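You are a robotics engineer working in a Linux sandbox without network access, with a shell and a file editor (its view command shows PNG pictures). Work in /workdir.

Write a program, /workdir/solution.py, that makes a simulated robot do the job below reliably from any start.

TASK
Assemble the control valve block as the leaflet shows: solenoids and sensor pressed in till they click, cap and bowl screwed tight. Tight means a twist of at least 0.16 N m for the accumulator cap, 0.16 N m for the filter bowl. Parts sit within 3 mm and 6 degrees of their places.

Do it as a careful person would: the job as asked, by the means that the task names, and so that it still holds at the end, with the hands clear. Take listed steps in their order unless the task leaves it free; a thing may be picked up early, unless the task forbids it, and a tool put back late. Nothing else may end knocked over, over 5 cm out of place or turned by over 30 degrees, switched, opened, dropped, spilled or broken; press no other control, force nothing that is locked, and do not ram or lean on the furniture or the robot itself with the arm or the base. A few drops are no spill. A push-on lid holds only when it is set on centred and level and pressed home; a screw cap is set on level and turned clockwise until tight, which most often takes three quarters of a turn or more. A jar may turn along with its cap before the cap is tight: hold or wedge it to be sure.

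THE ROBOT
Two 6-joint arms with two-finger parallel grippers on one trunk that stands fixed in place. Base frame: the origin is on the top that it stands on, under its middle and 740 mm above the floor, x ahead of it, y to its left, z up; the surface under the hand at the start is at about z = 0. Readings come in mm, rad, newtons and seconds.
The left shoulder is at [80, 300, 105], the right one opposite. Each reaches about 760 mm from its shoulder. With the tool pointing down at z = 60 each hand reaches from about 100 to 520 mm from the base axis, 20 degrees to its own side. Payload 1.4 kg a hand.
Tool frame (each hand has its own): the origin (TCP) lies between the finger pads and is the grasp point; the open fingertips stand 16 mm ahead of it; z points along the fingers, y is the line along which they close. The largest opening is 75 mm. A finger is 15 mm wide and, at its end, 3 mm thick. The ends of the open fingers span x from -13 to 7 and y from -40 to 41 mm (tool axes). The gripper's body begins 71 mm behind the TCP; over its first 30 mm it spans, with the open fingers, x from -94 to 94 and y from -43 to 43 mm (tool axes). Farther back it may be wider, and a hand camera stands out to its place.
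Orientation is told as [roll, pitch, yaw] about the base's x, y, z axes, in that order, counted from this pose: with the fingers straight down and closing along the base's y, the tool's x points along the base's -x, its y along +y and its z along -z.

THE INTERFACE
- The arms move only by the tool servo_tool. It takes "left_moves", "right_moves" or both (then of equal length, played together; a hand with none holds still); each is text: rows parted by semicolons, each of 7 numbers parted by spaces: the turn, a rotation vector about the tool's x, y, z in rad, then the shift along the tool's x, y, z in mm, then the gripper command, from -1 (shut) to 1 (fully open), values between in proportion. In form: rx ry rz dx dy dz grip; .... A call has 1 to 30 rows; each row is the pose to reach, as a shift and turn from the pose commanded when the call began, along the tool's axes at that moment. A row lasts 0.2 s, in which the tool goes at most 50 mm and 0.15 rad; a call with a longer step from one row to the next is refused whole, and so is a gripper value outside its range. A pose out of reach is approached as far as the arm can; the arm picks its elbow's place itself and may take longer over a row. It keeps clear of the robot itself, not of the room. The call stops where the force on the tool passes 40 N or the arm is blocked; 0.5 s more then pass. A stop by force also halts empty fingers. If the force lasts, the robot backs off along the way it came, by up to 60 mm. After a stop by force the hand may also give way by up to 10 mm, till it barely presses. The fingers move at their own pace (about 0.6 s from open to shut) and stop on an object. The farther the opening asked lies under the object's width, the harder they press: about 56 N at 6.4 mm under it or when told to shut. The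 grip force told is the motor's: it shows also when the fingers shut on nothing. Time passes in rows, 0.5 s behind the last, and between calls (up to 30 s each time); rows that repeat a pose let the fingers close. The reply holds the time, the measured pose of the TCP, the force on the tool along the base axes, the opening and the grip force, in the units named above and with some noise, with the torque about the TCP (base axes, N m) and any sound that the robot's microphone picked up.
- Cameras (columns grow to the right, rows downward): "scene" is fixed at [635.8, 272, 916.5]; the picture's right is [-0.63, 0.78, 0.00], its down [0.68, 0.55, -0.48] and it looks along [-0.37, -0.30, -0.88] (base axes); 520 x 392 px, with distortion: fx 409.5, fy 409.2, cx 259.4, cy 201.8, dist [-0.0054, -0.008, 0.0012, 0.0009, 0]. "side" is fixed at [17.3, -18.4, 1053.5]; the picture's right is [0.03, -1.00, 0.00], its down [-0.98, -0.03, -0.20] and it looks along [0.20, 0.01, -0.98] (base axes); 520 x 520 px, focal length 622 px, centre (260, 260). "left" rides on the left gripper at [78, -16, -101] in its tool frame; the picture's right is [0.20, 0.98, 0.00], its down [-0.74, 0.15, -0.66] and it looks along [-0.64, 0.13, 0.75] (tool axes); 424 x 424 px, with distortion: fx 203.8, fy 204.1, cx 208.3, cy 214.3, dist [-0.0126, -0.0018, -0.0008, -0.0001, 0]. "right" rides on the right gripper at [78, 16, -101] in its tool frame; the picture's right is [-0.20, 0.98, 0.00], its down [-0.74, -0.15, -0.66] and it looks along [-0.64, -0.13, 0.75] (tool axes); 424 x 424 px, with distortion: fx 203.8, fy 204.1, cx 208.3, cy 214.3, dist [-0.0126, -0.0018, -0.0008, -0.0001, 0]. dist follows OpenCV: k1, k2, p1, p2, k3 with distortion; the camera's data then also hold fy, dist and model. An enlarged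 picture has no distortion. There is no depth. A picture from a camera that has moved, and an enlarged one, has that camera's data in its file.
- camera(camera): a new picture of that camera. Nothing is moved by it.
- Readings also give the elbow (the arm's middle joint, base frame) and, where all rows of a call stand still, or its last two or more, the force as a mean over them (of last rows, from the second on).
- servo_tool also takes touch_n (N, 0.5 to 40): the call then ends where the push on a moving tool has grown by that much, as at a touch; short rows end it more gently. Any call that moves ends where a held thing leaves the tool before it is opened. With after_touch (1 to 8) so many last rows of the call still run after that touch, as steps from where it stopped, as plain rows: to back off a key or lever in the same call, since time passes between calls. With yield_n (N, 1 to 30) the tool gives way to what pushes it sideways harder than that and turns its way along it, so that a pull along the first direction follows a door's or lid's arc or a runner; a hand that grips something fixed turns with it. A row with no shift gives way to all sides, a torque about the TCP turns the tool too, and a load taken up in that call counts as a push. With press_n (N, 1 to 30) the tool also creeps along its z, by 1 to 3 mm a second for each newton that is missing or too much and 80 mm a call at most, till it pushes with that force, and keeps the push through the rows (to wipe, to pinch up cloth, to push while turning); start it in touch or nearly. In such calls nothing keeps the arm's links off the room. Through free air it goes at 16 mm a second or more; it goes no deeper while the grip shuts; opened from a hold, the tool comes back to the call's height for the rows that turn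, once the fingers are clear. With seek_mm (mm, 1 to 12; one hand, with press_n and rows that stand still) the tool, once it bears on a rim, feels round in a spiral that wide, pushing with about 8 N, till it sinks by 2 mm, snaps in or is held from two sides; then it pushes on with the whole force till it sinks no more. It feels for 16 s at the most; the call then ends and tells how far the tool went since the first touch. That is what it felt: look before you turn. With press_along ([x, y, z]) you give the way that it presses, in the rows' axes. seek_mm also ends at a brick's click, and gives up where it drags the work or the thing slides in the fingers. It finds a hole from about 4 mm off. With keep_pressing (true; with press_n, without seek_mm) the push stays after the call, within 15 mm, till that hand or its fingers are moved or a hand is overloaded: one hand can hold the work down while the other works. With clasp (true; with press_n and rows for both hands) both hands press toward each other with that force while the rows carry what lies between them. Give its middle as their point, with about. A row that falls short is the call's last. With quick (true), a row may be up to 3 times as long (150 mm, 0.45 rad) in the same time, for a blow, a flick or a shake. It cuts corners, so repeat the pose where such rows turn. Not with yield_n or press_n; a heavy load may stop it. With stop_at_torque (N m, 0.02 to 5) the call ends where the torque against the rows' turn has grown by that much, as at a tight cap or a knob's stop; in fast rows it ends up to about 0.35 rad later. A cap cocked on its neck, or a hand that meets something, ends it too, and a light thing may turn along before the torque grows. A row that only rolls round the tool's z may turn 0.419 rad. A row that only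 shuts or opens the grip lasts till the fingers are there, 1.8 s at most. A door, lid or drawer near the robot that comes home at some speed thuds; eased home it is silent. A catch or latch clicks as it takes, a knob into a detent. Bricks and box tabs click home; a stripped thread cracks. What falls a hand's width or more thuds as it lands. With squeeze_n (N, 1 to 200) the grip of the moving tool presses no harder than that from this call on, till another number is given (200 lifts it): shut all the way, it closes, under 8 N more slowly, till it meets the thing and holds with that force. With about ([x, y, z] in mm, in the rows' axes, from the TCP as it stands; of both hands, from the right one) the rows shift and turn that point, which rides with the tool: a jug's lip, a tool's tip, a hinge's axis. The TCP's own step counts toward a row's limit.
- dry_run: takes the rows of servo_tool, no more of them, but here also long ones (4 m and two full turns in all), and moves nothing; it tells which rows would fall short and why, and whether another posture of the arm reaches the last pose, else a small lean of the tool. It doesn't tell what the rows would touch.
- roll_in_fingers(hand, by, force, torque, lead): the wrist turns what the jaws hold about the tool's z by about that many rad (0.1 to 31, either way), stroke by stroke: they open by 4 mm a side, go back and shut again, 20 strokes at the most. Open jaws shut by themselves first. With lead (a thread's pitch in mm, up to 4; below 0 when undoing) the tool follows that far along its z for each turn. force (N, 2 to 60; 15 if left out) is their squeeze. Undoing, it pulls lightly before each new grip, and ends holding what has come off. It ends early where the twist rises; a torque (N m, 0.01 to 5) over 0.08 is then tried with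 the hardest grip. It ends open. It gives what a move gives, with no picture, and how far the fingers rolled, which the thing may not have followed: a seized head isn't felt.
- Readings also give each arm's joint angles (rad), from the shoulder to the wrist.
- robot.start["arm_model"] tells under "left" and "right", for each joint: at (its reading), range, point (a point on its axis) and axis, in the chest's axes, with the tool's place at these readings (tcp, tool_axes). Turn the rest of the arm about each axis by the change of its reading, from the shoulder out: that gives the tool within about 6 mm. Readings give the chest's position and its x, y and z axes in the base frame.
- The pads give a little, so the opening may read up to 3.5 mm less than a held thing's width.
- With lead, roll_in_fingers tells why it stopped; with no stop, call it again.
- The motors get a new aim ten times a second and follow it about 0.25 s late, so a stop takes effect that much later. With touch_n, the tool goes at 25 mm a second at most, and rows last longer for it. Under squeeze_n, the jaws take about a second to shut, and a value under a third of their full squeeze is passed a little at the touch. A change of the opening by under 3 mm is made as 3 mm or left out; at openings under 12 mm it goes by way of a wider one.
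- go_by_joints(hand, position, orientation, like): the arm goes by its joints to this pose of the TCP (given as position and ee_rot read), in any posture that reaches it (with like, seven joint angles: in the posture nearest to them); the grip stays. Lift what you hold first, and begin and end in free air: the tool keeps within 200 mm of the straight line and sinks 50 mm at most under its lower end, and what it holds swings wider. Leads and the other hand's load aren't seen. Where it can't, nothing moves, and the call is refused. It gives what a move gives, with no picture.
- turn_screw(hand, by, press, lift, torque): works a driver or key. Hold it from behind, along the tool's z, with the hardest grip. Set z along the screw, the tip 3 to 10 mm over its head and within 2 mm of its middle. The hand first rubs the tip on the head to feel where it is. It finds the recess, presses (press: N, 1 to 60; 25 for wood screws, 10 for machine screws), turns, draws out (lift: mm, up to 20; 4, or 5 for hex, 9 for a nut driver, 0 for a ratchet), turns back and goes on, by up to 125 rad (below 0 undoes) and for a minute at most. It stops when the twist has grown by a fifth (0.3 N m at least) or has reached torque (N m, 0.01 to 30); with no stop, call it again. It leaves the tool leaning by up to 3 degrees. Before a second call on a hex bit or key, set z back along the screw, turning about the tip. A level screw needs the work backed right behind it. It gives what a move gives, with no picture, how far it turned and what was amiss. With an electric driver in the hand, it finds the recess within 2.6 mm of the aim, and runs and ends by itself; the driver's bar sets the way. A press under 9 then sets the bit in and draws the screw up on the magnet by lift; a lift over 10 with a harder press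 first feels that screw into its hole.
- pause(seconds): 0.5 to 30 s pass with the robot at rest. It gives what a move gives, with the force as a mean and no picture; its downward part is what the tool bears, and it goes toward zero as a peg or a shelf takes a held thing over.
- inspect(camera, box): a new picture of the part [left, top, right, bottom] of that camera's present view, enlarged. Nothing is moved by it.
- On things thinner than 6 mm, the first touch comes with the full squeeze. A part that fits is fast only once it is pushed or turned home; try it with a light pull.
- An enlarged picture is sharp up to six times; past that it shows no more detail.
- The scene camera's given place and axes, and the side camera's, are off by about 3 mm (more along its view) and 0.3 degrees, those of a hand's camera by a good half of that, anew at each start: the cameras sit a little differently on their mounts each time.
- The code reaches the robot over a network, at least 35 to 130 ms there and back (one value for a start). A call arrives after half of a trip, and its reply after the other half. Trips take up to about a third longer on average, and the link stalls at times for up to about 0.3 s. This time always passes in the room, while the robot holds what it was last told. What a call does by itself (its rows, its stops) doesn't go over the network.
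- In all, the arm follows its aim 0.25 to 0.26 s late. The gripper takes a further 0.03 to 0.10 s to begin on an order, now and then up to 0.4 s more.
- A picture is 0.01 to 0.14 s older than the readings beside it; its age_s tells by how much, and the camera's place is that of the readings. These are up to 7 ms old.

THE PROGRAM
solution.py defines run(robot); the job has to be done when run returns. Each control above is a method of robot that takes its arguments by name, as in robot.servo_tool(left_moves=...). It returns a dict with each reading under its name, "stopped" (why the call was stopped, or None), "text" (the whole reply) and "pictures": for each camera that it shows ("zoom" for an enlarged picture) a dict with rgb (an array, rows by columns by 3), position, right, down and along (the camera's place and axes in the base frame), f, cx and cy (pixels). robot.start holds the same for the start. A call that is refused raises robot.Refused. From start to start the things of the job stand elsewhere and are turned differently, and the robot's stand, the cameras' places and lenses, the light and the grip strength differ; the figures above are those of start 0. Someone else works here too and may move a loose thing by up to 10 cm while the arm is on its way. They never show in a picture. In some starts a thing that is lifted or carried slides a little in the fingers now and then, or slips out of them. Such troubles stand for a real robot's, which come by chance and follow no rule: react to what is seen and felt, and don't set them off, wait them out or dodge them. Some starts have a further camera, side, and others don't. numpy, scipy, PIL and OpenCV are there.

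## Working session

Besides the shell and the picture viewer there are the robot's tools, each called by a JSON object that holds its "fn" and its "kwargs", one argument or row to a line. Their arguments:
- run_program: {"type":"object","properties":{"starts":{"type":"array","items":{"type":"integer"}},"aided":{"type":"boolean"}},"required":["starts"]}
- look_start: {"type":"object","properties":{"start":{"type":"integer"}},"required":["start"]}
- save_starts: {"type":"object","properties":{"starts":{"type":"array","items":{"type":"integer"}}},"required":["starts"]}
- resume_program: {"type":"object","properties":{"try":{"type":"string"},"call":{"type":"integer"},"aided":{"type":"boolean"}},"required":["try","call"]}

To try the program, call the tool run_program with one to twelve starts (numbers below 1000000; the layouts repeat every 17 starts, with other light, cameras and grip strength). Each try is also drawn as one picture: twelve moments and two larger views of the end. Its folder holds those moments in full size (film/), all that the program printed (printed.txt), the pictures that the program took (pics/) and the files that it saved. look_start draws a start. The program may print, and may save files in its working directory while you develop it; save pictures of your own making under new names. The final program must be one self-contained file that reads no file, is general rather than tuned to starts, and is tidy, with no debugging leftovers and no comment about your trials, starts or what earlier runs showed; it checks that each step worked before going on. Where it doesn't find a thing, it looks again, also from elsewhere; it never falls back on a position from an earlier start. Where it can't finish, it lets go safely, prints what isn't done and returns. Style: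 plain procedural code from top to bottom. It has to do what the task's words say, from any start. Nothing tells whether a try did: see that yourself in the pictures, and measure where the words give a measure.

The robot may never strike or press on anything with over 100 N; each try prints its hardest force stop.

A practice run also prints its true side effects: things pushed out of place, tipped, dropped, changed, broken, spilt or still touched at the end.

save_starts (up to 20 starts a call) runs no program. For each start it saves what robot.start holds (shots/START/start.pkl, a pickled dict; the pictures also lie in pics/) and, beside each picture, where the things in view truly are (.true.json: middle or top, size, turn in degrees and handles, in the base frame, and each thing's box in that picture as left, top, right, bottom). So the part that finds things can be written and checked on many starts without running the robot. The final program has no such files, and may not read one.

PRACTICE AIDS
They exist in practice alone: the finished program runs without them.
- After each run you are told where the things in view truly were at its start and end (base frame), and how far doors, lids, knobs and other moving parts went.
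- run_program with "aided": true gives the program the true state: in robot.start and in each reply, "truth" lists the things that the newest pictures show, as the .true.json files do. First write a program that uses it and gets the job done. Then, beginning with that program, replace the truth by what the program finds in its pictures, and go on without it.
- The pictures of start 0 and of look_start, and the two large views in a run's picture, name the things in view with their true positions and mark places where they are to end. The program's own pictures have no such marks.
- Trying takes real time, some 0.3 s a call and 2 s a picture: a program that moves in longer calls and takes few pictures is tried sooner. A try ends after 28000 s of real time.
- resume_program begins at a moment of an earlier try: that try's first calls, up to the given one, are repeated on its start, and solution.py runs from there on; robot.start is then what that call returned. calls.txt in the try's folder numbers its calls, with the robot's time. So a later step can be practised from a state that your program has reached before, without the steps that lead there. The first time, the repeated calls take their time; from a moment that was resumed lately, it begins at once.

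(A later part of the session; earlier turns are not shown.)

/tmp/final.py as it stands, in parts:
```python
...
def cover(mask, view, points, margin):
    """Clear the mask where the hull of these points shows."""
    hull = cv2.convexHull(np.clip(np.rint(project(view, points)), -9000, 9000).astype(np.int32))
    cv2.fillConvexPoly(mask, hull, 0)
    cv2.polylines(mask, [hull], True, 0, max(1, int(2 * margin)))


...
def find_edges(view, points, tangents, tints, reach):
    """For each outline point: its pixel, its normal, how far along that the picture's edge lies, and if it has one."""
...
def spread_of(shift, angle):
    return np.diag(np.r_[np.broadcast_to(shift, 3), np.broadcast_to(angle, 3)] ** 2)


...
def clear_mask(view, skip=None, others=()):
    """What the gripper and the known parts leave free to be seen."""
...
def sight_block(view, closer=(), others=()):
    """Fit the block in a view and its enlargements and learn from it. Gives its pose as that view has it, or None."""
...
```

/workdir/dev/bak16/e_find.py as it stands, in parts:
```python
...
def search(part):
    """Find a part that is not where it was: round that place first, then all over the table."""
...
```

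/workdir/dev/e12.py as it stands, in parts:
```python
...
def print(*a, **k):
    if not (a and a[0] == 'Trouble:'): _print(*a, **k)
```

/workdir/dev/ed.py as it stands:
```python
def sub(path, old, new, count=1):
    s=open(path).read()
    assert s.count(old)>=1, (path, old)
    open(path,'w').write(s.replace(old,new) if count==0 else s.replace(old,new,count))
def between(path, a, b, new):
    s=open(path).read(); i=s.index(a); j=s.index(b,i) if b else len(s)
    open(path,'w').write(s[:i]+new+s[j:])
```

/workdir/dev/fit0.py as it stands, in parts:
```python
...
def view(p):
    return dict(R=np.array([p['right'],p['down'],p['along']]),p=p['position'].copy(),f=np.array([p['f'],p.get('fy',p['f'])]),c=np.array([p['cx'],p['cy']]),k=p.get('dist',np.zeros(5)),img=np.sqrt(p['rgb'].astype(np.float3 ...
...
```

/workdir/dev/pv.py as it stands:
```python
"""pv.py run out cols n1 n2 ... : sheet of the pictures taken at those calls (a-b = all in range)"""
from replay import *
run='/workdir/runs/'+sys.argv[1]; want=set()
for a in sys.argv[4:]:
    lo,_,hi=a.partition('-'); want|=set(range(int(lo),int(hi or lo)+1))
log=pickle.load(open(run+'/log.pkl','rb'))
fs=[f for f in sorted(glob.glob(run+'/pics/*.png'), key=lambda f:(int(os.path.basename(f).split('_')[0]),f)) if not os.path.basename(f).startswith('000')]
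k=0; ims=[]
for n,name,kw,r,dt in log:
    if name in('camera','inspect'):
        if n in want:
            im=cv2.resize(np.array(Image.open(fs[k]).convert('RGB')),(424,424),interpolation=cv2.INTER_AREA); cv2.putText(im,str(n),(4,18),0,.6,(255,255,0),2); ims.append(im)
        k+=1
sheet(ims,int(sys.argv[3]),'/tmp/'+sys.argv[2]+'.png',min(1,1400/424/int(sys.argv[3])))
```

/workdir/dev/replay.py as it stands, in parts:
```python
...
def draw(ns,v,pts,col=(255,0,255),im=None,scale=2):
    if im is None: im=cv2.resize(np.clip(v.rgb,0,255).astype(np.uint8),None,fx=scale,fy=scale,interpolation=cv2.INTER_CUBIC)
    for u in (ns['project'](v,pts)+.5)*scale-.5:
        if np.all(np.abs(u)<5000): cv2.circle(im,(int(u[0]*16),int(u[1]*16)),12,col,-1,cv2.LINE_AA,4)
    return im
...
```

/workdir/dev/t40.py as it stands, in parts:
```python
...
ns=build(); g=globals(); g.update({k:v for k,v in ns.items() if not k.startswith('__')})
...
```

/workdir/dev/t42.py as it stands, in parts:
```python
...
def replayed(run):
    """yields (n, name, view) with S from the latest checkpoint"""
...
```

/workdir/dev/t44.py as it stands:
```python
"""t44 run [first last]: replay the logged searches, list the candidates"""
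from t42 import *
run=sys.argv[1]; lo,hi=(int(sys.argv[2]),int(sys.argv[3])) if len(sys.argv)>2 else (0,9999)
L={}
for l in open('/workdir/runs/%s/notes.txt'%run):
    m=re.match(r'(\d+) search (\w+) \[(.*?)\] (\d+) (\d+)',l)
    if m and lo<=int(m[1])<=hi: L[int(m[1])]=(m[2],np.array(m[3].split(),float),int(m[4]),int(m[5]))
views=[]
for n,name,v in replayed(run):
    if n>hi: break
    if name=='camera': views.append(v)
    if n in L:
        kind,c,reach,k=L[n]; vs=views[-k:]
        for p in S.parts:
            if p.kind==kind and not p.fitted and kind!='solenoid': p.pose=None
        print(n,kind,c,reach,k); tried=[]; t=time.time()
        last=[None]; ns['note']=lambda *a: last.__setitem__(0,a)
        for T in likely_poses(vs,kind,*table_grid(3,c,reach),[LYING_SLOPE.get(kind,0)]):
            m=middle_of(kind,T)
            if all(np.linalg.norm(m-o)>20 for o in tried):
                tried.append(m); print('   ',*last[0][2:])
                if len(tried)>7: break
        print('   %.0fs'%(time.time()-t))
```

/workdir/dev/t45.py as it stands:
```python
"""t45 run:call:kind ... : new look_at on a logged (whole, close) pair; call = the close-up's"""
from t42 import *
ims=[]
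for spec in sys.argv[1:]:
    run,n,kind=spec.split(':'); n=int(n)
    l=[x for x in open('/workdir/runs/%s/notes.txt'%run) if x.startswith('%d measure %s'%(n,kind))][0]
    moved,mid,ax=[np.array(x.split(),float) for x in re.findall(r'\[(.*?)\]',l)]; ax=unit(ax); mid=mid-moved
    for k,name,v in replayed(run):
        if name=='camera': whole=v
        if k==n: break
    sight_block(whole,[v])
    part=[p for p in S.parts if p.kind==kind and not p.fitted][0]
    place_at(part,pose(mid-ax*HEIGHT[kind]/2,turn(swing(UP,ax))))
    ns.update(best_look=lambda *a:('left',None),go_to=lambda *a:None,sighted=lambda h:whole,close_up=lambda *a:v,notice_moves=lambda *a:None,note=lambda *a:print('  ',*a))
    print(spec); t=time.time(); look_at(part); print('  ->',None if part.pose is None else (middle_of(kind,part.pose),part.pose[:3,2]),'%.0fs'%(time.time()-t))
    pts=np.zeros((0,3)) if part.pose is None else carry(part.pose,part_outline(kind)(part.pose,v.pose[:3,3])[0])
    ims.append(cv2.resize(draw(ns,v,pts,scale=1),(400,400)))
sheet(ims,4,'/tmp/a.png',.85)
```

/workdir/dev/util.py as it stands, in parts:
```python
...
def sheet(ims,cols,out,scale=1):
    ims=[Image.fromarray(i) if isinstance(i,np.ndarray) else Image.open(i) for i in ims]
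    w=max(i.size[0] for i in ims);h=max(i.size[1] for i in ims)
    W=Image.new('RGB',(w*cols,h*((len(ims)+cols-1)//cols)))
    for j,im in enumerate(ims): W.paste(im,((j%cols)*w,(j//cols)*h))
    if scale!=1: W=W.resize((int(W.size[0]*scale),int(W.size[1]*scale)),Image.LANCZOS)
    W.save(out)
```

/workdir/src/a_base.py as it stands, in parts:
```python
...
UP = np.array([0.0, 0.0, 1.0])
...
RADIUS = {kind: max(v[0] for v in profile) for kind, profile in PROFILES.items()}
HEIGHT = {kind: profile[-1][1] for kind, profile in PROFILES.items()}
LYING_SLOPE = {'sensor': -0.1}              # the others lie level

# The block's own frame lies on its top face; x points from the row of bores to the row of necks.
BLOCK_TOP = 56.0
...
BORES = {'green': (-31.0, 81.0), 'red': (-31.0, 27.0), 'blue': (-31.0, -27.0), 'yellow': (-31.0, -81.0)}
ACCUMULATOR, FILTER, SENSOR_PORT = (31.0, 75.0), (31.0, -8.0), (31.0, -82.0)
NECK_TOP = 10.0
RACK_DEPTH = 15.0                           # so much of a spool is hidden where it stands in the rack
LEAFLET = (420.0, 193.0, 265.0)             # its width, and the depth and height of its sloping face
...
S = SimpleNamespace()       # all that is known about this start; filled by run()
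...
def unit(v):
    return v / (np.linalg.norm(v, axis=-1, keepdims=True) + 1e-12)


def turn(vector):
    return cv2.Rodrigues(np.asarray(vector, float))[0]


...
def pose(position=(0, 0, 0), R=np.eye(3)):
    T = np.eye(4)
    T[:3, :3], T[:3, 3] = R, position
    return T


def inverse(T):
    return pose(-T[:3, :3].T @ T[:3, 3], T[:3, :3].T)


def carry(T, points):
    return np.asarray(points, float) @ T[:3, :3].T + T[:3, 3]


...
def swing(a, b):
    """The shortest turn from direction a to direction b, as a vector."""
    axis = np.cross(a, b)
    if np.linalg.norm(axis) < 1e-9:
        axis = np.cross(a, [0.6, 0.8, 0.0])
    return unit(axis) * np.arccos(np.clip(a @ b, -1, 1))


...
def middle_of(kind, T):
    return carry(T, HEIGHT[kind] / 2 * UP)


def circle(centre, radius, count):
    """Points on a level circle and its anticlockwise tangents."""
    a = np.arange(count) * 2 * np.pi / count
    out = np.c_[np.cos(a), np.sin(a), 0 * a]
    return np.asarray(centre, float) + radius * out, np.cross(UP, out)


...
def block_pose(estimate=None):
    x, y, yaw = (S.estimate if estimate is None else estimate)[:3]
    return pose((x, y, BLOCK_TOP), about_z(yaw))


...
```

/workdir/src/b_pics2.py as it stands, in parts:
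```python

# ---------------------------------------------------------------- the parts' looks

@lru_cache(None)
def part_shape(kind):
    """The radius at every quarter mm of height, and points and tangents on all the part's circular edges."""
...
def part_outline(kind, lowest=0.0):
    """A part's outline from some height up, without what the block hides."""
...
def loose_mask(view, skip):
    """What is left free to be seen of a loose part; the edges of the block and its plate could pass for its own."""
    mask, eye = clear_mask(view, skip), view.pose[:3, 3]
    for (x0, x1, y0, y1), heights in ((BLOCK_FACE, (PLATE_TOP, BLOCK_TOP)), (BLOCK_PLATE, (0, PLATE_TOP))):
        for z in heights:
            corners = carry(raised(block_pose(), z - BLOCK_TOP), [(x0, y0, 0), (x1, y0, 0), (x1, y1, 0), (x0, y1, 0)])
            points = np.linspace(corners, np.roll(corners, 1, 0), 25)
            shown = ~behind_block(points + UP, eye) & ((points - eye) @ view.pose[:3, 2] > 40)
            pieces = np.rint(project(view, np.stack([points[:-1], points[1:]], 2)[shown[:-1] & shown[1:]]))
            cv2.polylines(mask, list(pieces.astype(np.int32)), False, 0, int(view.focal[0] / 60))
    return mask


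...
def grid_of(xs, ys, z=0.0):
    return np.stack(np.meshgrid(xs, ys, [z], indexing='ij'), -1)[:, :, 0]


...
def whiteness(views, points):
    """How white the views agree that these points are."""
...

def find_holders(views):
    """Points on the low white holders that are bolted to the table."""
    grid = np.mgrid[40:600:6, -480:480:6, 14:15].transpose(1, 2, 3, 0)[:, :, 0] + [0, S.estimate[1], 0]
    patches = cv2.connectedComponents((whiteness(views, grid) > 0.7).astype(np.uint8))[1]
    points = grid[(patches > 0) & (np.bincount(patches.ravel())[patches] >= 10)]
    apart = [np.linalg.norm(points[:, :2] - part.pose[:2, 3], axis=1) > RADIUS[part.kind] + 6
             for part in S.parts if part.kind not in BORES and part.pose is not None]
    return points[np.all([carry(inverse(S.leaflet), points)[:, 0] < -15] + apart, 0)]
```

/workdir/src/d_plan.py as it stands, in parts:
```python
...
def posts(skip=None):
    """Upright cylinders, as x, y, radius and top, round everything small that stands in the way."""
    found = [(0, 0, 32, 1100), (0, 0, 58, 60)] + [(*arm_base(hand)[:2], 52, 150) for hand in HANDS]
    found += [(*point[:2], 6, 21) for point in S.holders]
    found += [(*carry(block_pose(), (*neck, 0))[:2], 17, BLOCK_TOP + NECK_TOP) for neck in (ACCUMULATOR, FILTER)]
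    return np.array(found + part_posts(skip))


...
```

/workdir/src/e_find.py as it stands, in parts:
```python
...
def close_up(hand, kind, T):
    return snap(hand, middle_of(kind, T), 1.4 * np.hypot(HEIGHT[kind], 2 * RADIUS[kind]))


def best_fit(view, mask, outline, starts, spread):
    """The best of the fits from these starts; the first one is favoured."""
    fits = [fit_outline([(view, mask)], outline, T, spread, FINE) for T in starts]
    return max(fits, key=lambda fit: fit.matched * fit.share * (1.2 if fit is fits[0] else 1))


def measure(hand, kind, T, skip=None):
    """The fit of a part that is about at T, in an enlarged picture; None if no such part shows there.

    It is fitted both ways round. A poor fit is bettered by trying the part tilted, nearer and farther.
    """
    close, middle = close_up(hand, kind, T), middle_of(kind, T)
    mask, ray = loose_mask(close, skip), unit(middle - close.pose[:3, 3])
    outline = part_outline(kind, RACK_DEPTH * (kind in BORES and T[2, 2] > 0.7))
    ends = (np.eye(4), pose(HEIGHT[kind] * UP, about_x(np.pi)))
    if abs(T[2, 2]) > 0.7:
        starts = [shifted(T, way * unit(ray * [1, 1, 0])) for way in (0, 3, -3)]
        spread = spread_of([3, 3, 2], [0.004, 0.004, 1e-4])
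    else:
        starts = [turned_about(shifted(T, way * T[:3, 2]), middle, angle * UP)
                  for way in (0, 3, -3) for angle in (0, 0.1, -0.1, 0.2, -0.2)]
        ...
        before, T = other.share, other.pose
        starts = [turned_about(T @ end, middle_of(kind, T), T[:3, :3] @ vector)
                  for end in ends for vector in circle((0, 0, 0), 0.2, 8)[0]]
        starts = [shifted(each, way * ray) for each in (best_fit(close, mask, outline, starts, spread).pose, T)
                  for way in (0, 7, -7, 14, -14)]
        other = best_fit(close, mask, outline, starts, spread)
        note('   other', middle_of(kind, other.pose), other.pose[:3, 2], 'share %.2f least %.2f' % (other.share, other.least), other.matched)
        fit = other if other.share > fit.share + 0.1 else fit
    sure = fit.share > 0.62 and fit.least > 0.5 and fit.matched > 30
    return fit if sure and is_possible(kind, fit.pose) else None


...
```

View /tmp/a.png

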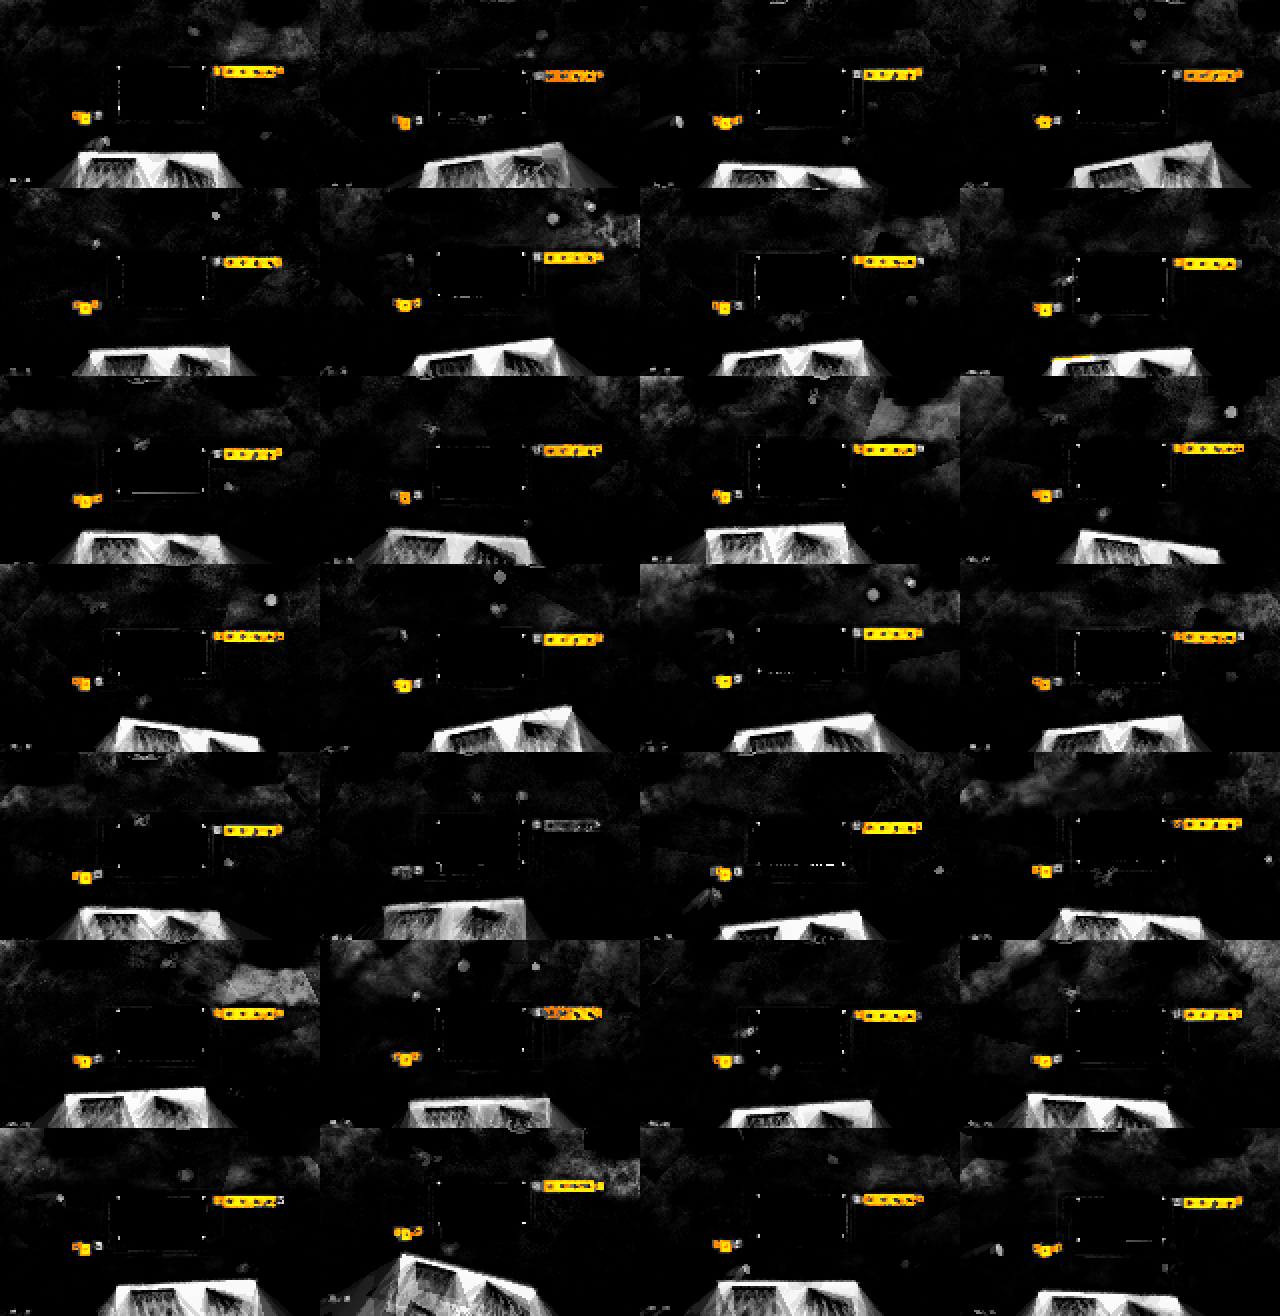

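```bash
cd /workdir; cat > /tmp/ed1.py <<'EOF'
from ed import *
between('src/b_pics2.py','def find_holders(views):','\n\n\n# ------' if False else None,'') if False else None
s=open('src/b_pics2.py').read()
i=s.index('def find_holders(views):')
s=s[:i]+'''def find_holders(views):
    """Points on the low white holders that are bolted to the table."""
    grid = grid_of(np.arange(40, 600, 6), S.estimate[1] + np.arange(-480, 480, 6), 14)
    white = cv2.morphologyEx(whiteness(views, grid), cv2.MORPH_TOPHAT, np.ones((9, 9))) > 0.42
    white &= carry(inverse(S.leaflet), grid)[..., 0] < -15
    for part in S.parts:
        if part.kind not in BORES and part.pose is not None:
            white &= np.linalg.norm(grid[..., :2] - part.pose[:2, 3], axis=2) > RADIUS[part.kind] + 6
    patches = cv2.connectedComponents(white.astype(np.uint8))[1]
    return grid[white & (np.bincount(patches.ravel())[patches] >= 16)]
'''
open('src/b_pics2.py','w').write(s)
sub('src/a_base.py',"LYING_SLOPE = {'sensor': -0.1}              # the others lie level\n","LYING_SLOPE = {'sensor': -0.1}              # the others lie level\nREVERSIBLE = ('piston', 'cartridge')        # the same at both ends\n")
sub('src/e_find.py',"""    close, middle = close_up(hand, kind, T), middle_of(kind, T)
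""","""    close, middle, axis = close_up(hand, kind, T), middle_of(kind, T), T[:3, 2]
""")
sub('src/e_find.py',"""    sure = fit.share""","""    if kind in REVERSIBLE and fit.pose[:3, 2] @ (axis + 3 * UP) < 0:
        fit.pose = fit.pose @ ends[1]
    sure = fit.share""")
EOF
PYTHONPATH=dev python3 /tmp/ed1.py; tail -5 src/b_pics2.py; head -4 src/c_move.py; cd dev;  grep -v "candidate\|shift\|spotted\|other" ../runs/037_start33/notes.txt | sed -n '/DROP piston/,/FAILED/p' | awk '$1>162' | awk '!/measure/ || /share 0.[6-9]/' | cut -c1-190 | head -70
```

```text
    for part in S.parts:
        if part.kind not in BORES and part.pose is not None:
            white &= np.linalg.norm(grid[..., :2] - part.pose[:2, 3], axis=2) > RADIUS[part.kind] + 6
    patches = cv2.connectedComponents(white.astype(np.uint8))[1]
    return grid[white & (np.bincount(patches.ravel())[patches] >= 16)]


# ---------------------------------------------------------------- moving

198 search piston [328.33 224.76  84.46] 240 10
202    like piston 0.32 0.15
204 ===== piston left [ 0.35  0.2   1.71  1.27  1.65 -0.19] 14.0 lean 2.59 [1, (array([250.  , -75.54,   0.  ]), np.float64(0.7499999999999984))]
207 measure piston moved [-0.23 -0.62  1.96] at [328.19 225.79  83.59] [ 0.44 -0.19 -0.88] share 0.74 least 0.73 163 reversed 0.75
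212 seat piston [-0.35  0.38 -0.11] [-0.33  0.23] share 0.19 30
222 search piston [328.24 225.77  83.49] 135 5
267 search piston [328.24 225.77  83.49] 240 10
271    like piston 0.30 0.14
273 ===== piston left [0.11 0.22 1.7  1.28 1.36 0.09] 14.0 lean 2.59 [1, (array([250.  , -75.52,   0.  ]), np.float64(0.7499999999999984))]
281 seat piston [0.19 0.35 2.95] [-0.12 -0.1 ] share 0.25 39
291 search piston [328.11 227.57  83.81] 135 5
338 search piston [328.11 227.57  83.81] 240 11
342    like piston 0.31 0.13
344 ===== piston left [ 0.36  0.24  1.67  1.29  1.71 -0.01] 14.0 lean 2.59 [1, (array([250.  , -75.55,   0.  ]), np.float64(0.7499999999999984))]
348    settle [-0.27  0.27  0.48  0.13 -0.06 -0.03]
352    settle [ 0.92 -0.11 -0.41 -0.13  0.05 -0.01]
353    settle [-0.36  0.49 -0.82  0.05  0.03  0.09]
354 width 0.0
355 TROUBLE the fingers missed the piston 
357 FAILED piston [328.86 224.64  83.23] [ 0.5   0.04 -0.86]
```

```bash
cd /workdir/dev; awk '$1>=342 && $1<=356' ../runs/037_start33/notes.txt | cut -c1-170; python3 pv.py 037_start33 a 4 75 76 132 133 346 347 350 351; grep -o "accumulator piston middle [^;]*" ../runs/037_start33/*.txt | head
```

```text
342 measure piston moved [-1.03 -0.12  1.33] at [323.97 228.33  74.33] [-0. -0.  1.] share 0.34 least 0.33 91 reversed 0.34
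342    other [326.54 228.7   80.37] [ 0.48 -0.05 -0.88] share 0.70 least 0.63 147
342    other [327.96 228.53  80.22] [-0.57  0.06  0.82] share 0.72 least 0.68 152
342    like piston 0.31 0.13
344 ===== piston left [ 0.36  0.24  1.67  1.29  1.71 -0.01] 14.0 lean 2.59 [1, (array([250.  , -75.55,   0.  ]), np.float64(0.7499999999999984))]
346 shift piston merit 0.31 [ 3.  -4.5  0. ]
347 measure piston moved [ 1.79  0.43 -0.51] at [331.33 224.63  79.86] [ 0.48 -0.05 -0.88] share 0.57 least 0.47 117 reversed 0.57
347    other [328.86 224.64  83.23] [ 0.5   0.04 -0.86] share 0.77 least 0.58 149
347    other [328.64 224.67  83.54] [ 0.5   0.04 -0.86] share 0.78 least 0.56 147
348    settle [-0.27  0.27  0.48  0.13 -0.06 -0.03]
350 shift piston merit 0.22 [-3. -3.  0.]
351 measure piston moved [ 5.21  0.89 -0.42] at [331.06 222.53  82.81] [ 0.51  0.04 -0.86] share 0.57 least 0.55 121 reversed 0.57
351    other [335.67 223.52  76.6 ] [-0.52 -0.05  0.85] share 0.65 least 0.51 129
351    other [332.67 223.04  81.65] [-0.52 -0.06  0.85] share 0.66 least 0.40 126
352    settle [ 0.92 -0.11 -0.41 -0.13  0.05 -0.01]
353    settle [-0.36  0.49 -0.82  0.05  0.03  0.09]
354 width 0.0
355 TROUBLE the fingers missed the piston 
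```

View /tmp/a.png

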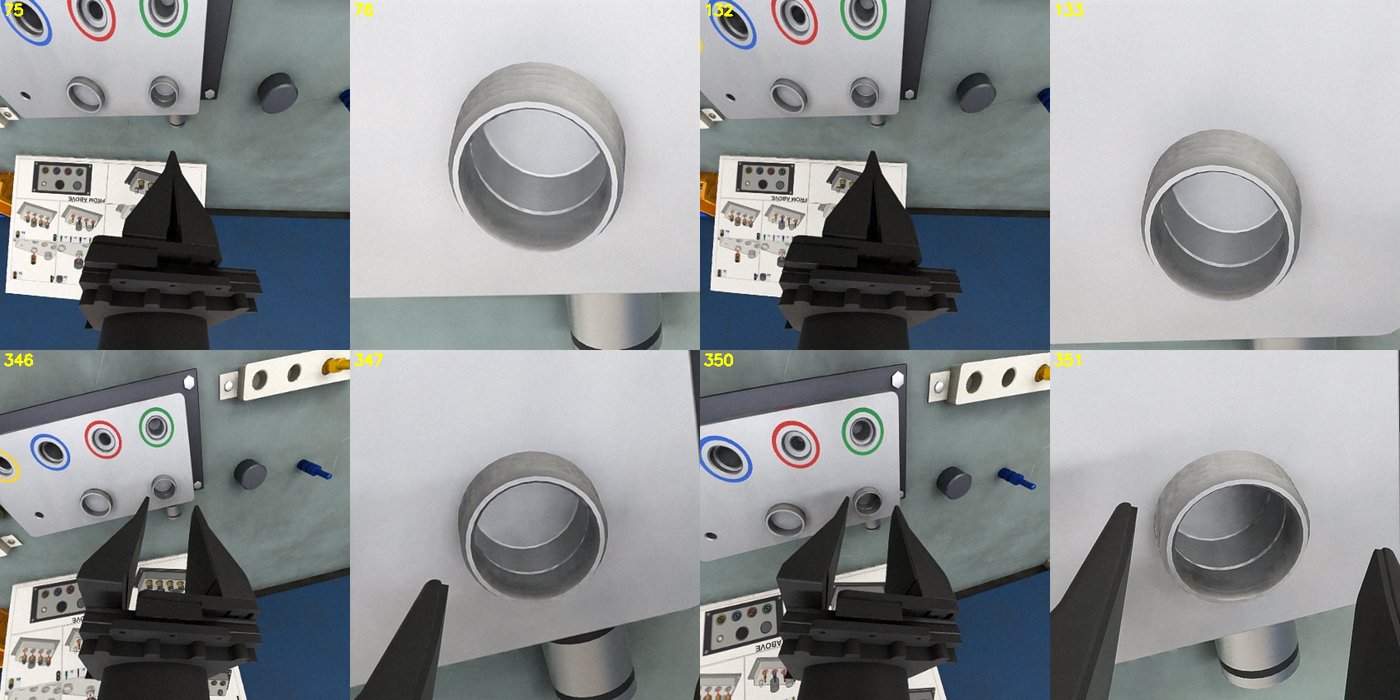

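```bash
cd /workdir; cat > /tmp/ed1.py <<'EOF'
from ed import *
sub('src/b_pics2.py','''    """What is left free to be seen of a loose part; the edges of the block and its plate could pass for its own."""
    mask, eye = clear_mask(view, skip), view.pose[:3, 3]
''','''    """What is left free to be seen of a loose part, less the block's edges and necks, which could pass for its own."""
    mask, eye = clear_mask(view, skip), view.pose[:3, 3]
    for neck in (ACCUMULATOR, FILTER):
        points = carry(block_pose(), np.vstack([circle((*neck, z), NECK_RADIUS, 12)[0] for z in (0, NECK_TOP)]))
        if (points[0] - eye) @ view.pose[:3, 2] > 40:
            cover(mask, view, points, 1)
''')
sub('src/a_base.py',"NECK_TOP = 10.0\n","NECK_TOP, NECK_RADIUS = 10.0, 17.0\n")
sub('src/d_plan.py',"    found += [(*carry(block_pose(), (*neck, 0))[:2], 17, BLOCK_TOP + NECK_TOP) for neck in (ACCUMULATOR, FILTER)]","    necks = carry(block_pose(), [(*neck, NECK_TOP) for neck in (ACCUMULATOR, FILTER)])\n    found += [(x, y, NECK_RADIUS, top) for x, y, top in necks]")
EOF
PYTHONPATH=dev python3 /tmp/ed1.py; cd dev; export OMP_NUM_THREADS=1; (timeout 400 python3 t44.py 037_start33 71 130 > /tmp/o1.txt 2>&1 &);  timeout 400 python3 t45.py 037_start33:93:piston 037_start33:156:piston 037_start33:133:piston 037_start33:105:piston 037_start14:965:cap 2>&1 | grep -v "shift"; sleep 40; cat /tmp/o1.txt
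```

```text
037_start33:93:piston
   measure piston moved [-0.25 -0.15  0.12] at [399.75 238.56  17.12] [0. 0. 1.] share 0.24 least 0.18 68 reversed 0.25
      other [399.65 239.5   16.82] [0.02 0.29 0.96] share 0.40 least 0.37 106
      other [400.23 238.26  13.22] [0.01 0.48 0.88] share 0.44 least 0.36 115
      other [400.36 237.95  13.23] [0.02 0.32 0.95] share 0.47 least 0.42 125
      candidate piston merit 0.28 [402.   241.07  20.19] [-0.24  0.27  0.93]
   measure piston moved [ 0.08 -0.79 -1.85] at [402.08 240.28  18.34] [-0.24  0.27  0.93] share 0.43 least 0.35 115 reversed 0.44
      other [402.83 238.14  17.75] [ 0.17 -0.42 -0.89] share 0.58 least 0.51 144
      other [403.67 237.02  13.95] [ 0.24 -0.35 -0.91] share 0.53 least 0.42 138
      candidate piston merit 0.25 [402.   241.07  20.56] [ 0.29 -0.63 -0.72]
   measure piston moved [-0.42 -0.57  0.46] at [401.58 240.5   21.02] [ 0.29 -0.63 -0.72] share 0.43 least 0.36 110 reversed 0.43
      other [405.99 231.54   8.04] [-0.26  0.46  0.85] share 0.62 least 0.61 129
      other [406.57 231.16   5.53] [-0.25  0.37  0.9 ] share 0.52 least 0.43 135
      candidate piston merit 0.22 [402.   237.07  12.  ] [-0.98 -0.2   0.  ]
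   measure piston moved [-0.04  0.17 -0.09] at [401.96 237.24  11.91] [-1.   -0.09 -0.  ] share 0.56 least 0.48 147 reversed 0.55
      other [402.76 236.83  10.78] [-0.99 -0.11 -0.05] share 0.63 least 0.53 174
      other [402.33 236.98  11.29] [-0.99 -0.1  -0.02] share 0.61 least 0.53 159
  -> None 9s
037_start33:156:piston
   measure piston moved [ 0.62 -0.49  0.36] at [403.62 238.44  17.36] [ 0. -0.  1.] share 0.26 least 0.18 72 reversed 0.26
      other [404.7  233.78   6.98] [-0.14  0.22  0.96] share 0.42 least 0.31 113
      other [405.2  234.33   8.84] [ 0.24 -0.36 -0.9 ] share 0.49 least 0.41 128
      other [403.34 237.69  14.8 ] [ 0.24 -0.37 -0.9 ] share 0.54 least 0.48 138
      other [403.36 237.66  14.78] [ 0.25 -0.37 -0.9 ] share 0.54 least 0.47 140
      candidate piston merit 0.30 [402.   243.4   20.19] [-0.24  0.27  0.93]
   measure piston moved [-0.32 -1.45 -1.39] at [401.68 241.95  18.8 ] [-0.24  0.27  0.93] share 0.43 least 0.39 114 reversed 0.43
      other [402.68 240.04  15.66] [ 0.25 -0.44 -0.86] share 0.65 least 0.63 146
      other [404.42 236.81   9.46] [ 0.25 -0.44 -0.86] share 0.62 least 0.61 145
      like piston 0.38 0.35
  -> (array([402.68, 240.04,  15.66]), array([-0.25,  0.44,  0.86])) 6s
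037_start33:133:piston
   measure piston moved [0. 0. 0.] at [325.   228.41  73.  ] [0. 0. 1.] share 0.00 least 0.00 0 reversed 0.00
      candidate piston merit 0.08 [350.   239.05  73.67] [-0.92 -0.1   0.39]
   measure piston moved [ 5.41 -1.07 -0.32] at [355.41 237.97  73.35] [-0.92 -0.07  0.39] share 0.08 least 0.04 6 reversed 0.04
      other [365.93 237.7   65.27] [-0.8   0.08  0.59] share 0.12 least 0.01 4
      other [366.41 236.8   65.93] [ 0.81  0.13 -0.57] share 0.06 least 0.04 3
      candidate piston merit 0.07 [350.   239.05  73.67] [ 0.9  -0.2  -0.39]
   measure piston moved [ 3.82  0.12 -0.68] at [353.82 239.16  72.99] [ 0.92 -0.01 -0.39] share 0.04 least 0.03 4 reversed 0.07
      other [351.02 238.62  80.04] [-0.89  0.03  0.45] share 0.07 least 0.03 4
  -> None 4s
037_start33:105:piston
   measure piston moved [2.66 1.33 0.18] at [245.16 324.03  17.18] [-0.  0.  1.] share 0.25 least 0.16 67 reversed 0.24
      other [258.07 326.41   0.3 ] [ 0.31  0.03 -0.95] share 0.42 least 0.30 111
      other [261.92 327.02   0.48] [ 0.48  0.12 -0.87] share 0.59 least 0.57 136
      other [265.43 327.86  -5.8 ] [ 0.48  0.12 -0.87] share 0.60 least 0.57 136
      candidate piston merit 0.24 [260.   347.03  20.56] [-0.7   0.    0.72]
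   measure piston moved [-2.91 -0.38  0.37] at [257.09 346.64  20.93] [-0.7   0.    0.72] share 0.21 least 0.09 55 reversed 0.19
      other [258.81 345.92  22.81] [ 0.59  0.1  -0.8 ] share 0.50 least 0.43 114
      other [254.13 345.11  29.1 ] [ 0.59  0.1  -0.8 ] share 0.50 least 0.43 114
      candidate piston merit 0.23 [252.   325.03  20.56] [-0.67 -0.2   0.72]
   measure piston moved [ 1.02 -0.02 -0.74] at [253.02 325.01  19.82] [-0.67 -0.2   0.72] share 0.24 least 0.18 64 reversed 0.24
      other [253.35 324.65  17.85] [ 0.71  0.09 -0.7 ] share 0.46 least 0.22 121
      other [255.86 324.99  14.65] [ 0.76  0.09 -0.64] share 0.44 least 0.18 117
      candidate piston merit 0.16 [242.   323.03  17.  ] [0. 0. 1.]
   measure piston moved [ 0.09  0.76 -0.95] at [242.09 323.79  16.05] [ 0. -0.  1.] share 0.25 least 0.24 68 reversed 0.25
      other [254.62 326.24   5.03] [ 0.37  0.03 -0.93] share 0.39 least 0.26 100
      other [259.36 326.5    3.84] [ 0.49  0.12 -0.86] share 0.58 least 0.51 125
      other [258.14 326.04   7.27] [ 0.48  0.12 -0.87] share 0.64 least 0.59 142
      other [258.81 326.36   6.09] [ 0.48  0.13 -0.87] share 0.63 least 0.59 146
  -> None 9s
037_start14:965:cap
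   measure cap moved [ 2.21 -1.4   1.34] at [522.21  42.22  15.34] [0. 0. 1.] share 0.34 least 0.31 65 reversed 0.33
      other [521.46  43.16  17.06] [-0.03 -0.19  0.98] share 0.39 least 0.35 75
      other [519.92  43.88  18.4 ] [-0.16 -0.33  0.93] share 0.42 least 0.39 81
      other [530.37  38.37   8.31] [-0.01  0.28 -0.96] share 0.40 least 0.36 91
      candidate cap merit 0.25 [512.    45.64  19.5 ] [-1.  0.  0.]
   measure cap moved [ 1.17 -0.47  0.58] at [513.17  45.17  20.08] [-0.99  0.14  0.  ] share 0.42 least 0.35 81 reversed 0.41
      other [512.85  45.47  22.67] [ 0.96 -0.16  0.24] share 0.50 least 0.43 113
      other [512.86  45.48  22.65] [ 0.96 -0.16  0.24] share 0.47 least 0.40 106
      candidate cap merit 0.23 [512.    45.64  20.11] [-0.24  0.27  0.93]
   measure cap moved [ 0.29 -0.01  0.07] at [512.29  45.62  20.19] [-0.24  0.27  0.93] share 0.37 least 0.34 77 reversed 0.41
      other [506.14  48.53  27.31] [-0.24  0.31  0.92] share 0.45 least 0.35 94
      other [504.96  49.71  28.87] [-0.38  0.41  0.83] share 0.46 least 0.40 97
      candidate cap merit 0.20 [512.    45.64  19.5 ] [1. 0. 0.]
   measure cap moved [ 2.26 -0.46  0.9 ] at [514.26  45.17  20.4 ] [ 0.97 -0.22  0.  ] share 0.41 least 0.35 85 reversed 0.42
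      other [514.85  44.37  20.85] [ 0.97 -0.17  0.16] share 0.42 least 0.36 92
  -> None 7s
84 piston [341.86 224.04 106.24] 135 4
    merit 0.36 [274.   230.98  73.  ] [0. 0. 1.]
    merit 0.26 [397.   236.98  17.  ] [0. 0. 1.]
    merit 0.22 [274.   182.98  73.  ] [0. 0. 1.]
    merit 0.19 [259.   317.98  17.  ] [0. 0. 1.]
    merit 0.14 [274.   140.98  73.  ] [-0. -0. -1.]
    merit 0.11 [232.   356.98  12.  ] [0. 1. 0.]
    merit 0.10 [271.    95.98  73.  ] [-0. -0. -1.]
    merit 0.10 [280.   116.98  68.  ] [ 0.2  -0.98  0.  ]
   10s
129 piston [341.86 224.04 106.24] 240 10
    merit 0.24 [403.   230.98  12.  ] [1. 0. 0.]
    merit 0.17 [256.   347.98  17.  ] [0. 0. 1.]
    merit 0.17 [259.   320.98  17.  ] [0. 0. 1.]
    merit 0.15 [274.   233.98  73.  ] [0. 0. 1.]
    merit 0.12 [244.   272.98  27.  ] [0. 0. 1.]
    merit 0.11 [265.   461.98  17.  ] [0. 0. 1.]
    merit 0.10 [274.   191.98  73.  ] [-0. -0. -1.]
    merit 0.10 [244.    20.98  27.  ] [-0. -0. -1.]
   48s
```

View /tmp/a.png

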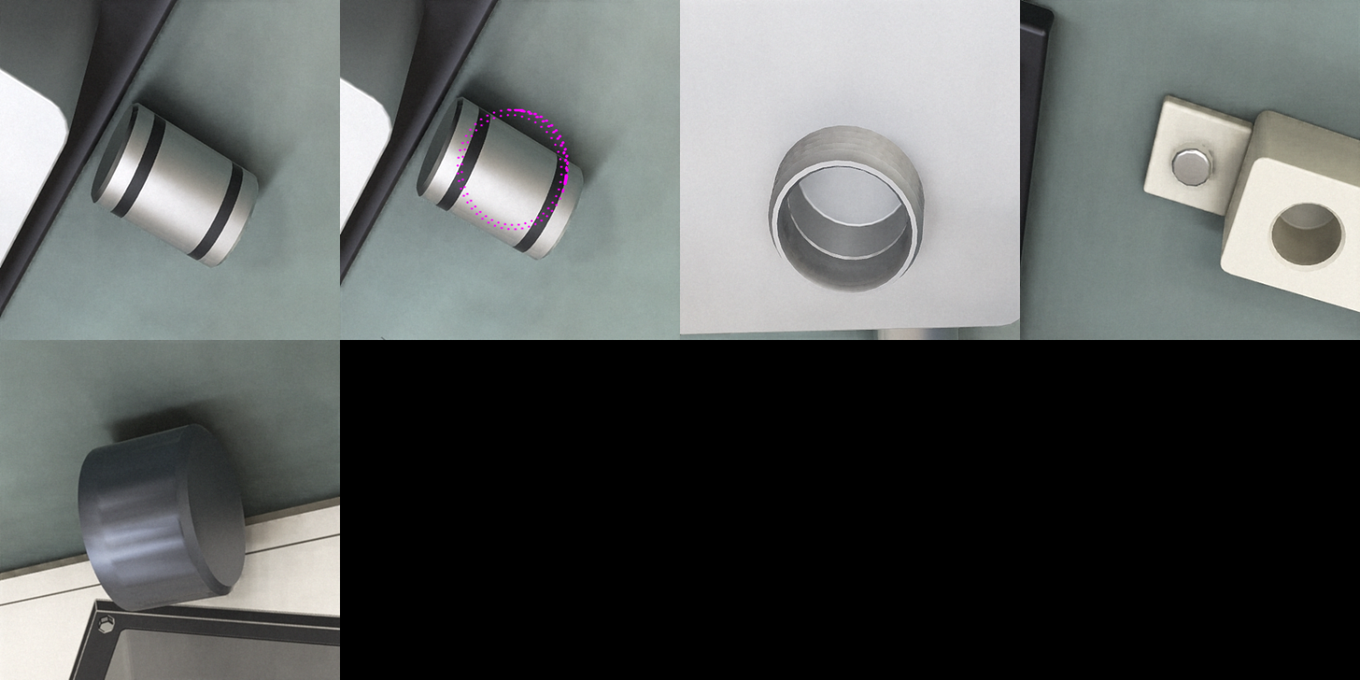

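```bash
cd /workdir/dev; cat > t55.py <<'EOF'
from t42 import *
ims=[]
for run,n,kind,mid,ax in (('037_start33',93,'piston',(402,237,12),(1,.1,0)),('037_start14',965,'cap',(515,46,19.5),(0,1,0)),('037_start14',965,'cap',(515,46,19.5),(0,-1,0))):
    for k,name,v in replayed(run):
        if name=='camera': whole=v
        if k==n: break
    print(sight_block(whole,[v]) is not None); mid=np.array(mid,float); ax=unit(np.array(ax,float))
    T=pose(mid-ax*HEIGHT[kind]/2,turn(swing(UP,ax)))
    ns.update(close_up=lambda *a:v,note=lambda *a:print('  ',*a))
    fit=measure('left',kind,T); print(fit is not None)
    if fit is None: fit=best_fit(v,v.free,part_outline(kind),[T],spread_of([3,3,2],[.01,.01,.1]))
    P,t,ti=part_outline(kind)(fit.pose,v.pose[:3,3]); P=carry(fit.pose,P); t=t@fit.pose[:3,:3].T
    z=(v.focal[0]/204)**.5; uv,nm,off,fo=find_edges(v,P,t,ti,1.2*z); ok=fo&(np.abs(off/z)<.54)
    im=draw(ns,v,P[ok],(0,255,0),scale=1.5) if False else None
    im=cv2.resize(np.clip(v.rgb,0,255).astype(np.uint8),None,fx=2,fy=2,interpolation=cv2.INTER_CUBIC)
    for u,o in zip(uv,ok): cv2.circle(im,tuple(int(x) for x in (u+.5)*2),2,(0,255,0) if o else (255,0,0),-1)
    ims.append(cv2.resize(im,(620,620),interpolation=cv2.INTER_AREA))
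sheet(ims,3,'/tmp/a.png',1)
EOF
python3 t55.py
```

```text
True
   measure piston moved [ 0.01  0.23 -0.34] at [402.01 237.23  11.66] [1.   0.09 0.  ] share 0.56 least 0.49 145 reversed 0.59
      other [403.72 235.06   8.04] [0.99 0.15 0.07] share 0.55 least 0.50 149
False
False
   measure cap moved [-0.84 -0.24  1.25] at [514.16  45.76  20.75] [-0.05  1.    0.  ] share 0.85 least 0.78 151 reversed 0.57
True
False
   measure cap moved [-0.98 -1.89  1.47] at [514.02  44.11  20.97] [ 0.06 -1.   -0.01] share 0.57 least 0.42 131 reversed 0.85
True
```

View /tmp/a.png

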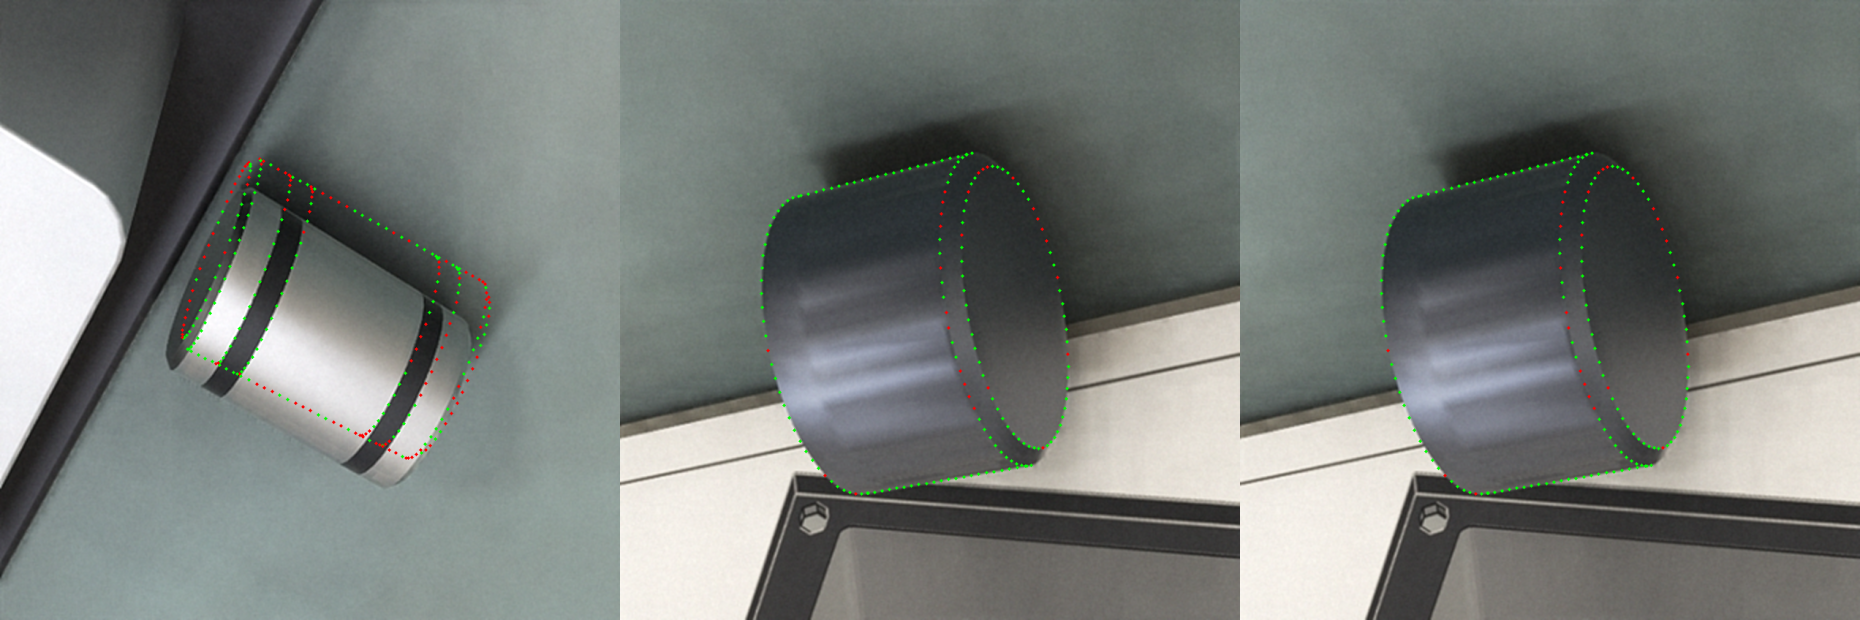

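```bash
cd /workdir/dev; python3 - <<'EOF'
import re,glob,numpy as np
for f in sorted(glob.glob('../runs/037*/notes.txt')):
    L=open(f).read().split('\n')
    for i,l in enumerate(L):
        if '=====' in l:
            # last measure block before
            j=i-1
            while ' measure ' not in L[j] and j>0: j-=1
            kind=l.split()[2]; k=j
            while not (' measure '+kind) in L[k] and k>0: k-=1
            blk=[x for x in L[k:i] if x.split()[0]==L[k].split()[0] and ('measure' in x or 'other' in x)]
            sh=[]
            for x in blk:
                m=re.search(r'\] \[(.*?)\] share ([\d.]+) least ([\d.]+) (\d+)(?: reversed ([\d.]+))?',x); sh.append((max(float(m[2]),float(m[5] or 0)),m[1],m[3],m[4]))
            if not sh: continue
            b=max(sh)
            if b[0]<0.82:
                out=[x for x in L[i:i+40] if 'TROUBLE' in x or 'width' in x or 'set down' in x][:2]
                print(f.split('/')[2],l.split()[0],kind,b,len(sh),[o.split(None,1)[1][:40] for o in out])
EOF
```

```text
037_start0 275 bowl (0.79, '-0.01  0.99  0.16', '0.53', '176') 4 ['width 0.0', 'TROUBLE the fingers missed the bowl ']
037_start0 899 solenoid (0.76, '0.32 0.95 0.01', '0.75', '210') 2 ['width 27.2', 'set down [136.93 -18.66  12.17] [0.26 0.']
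037_start14 2272 solenoid (0.76, '-0.38  0.92 -0.  ', '0.71', '232') 2 ['width 27.3', 'set down [ 459.43 -171.76    0.8 ] [0.06']
037_start33 135 piston (0.79, ' 0.45 -0.18 -0.87', '0.61', '158') 5 ['TROUBLE the piston needs another grasp ']
037_start33 204 piston (0.72, ' 0.46 -0.21 -0.87', '0.61', '144') 3 ['TROUBLE the piston needs another grasp ']
037_start33 273 piston (0.73, ' 0.45 -0.19 -0.87', '0.67', '147') 3 ['TROUBLE the piston needs another grasp ']
037_start33 344 piston (0.72, '-0.57  0.06  0.82', '0.68', '152') 3 ['width 0.0', 'TROUBLE the fingers missed the piston ']
037_start6 128 piston (0.66, '-0.21 -0.98  0.03', '0.59', '182') 3 ['width 22.7', 'set down [ 283.02 -357.13    2.2 ] [ 0.1']
```

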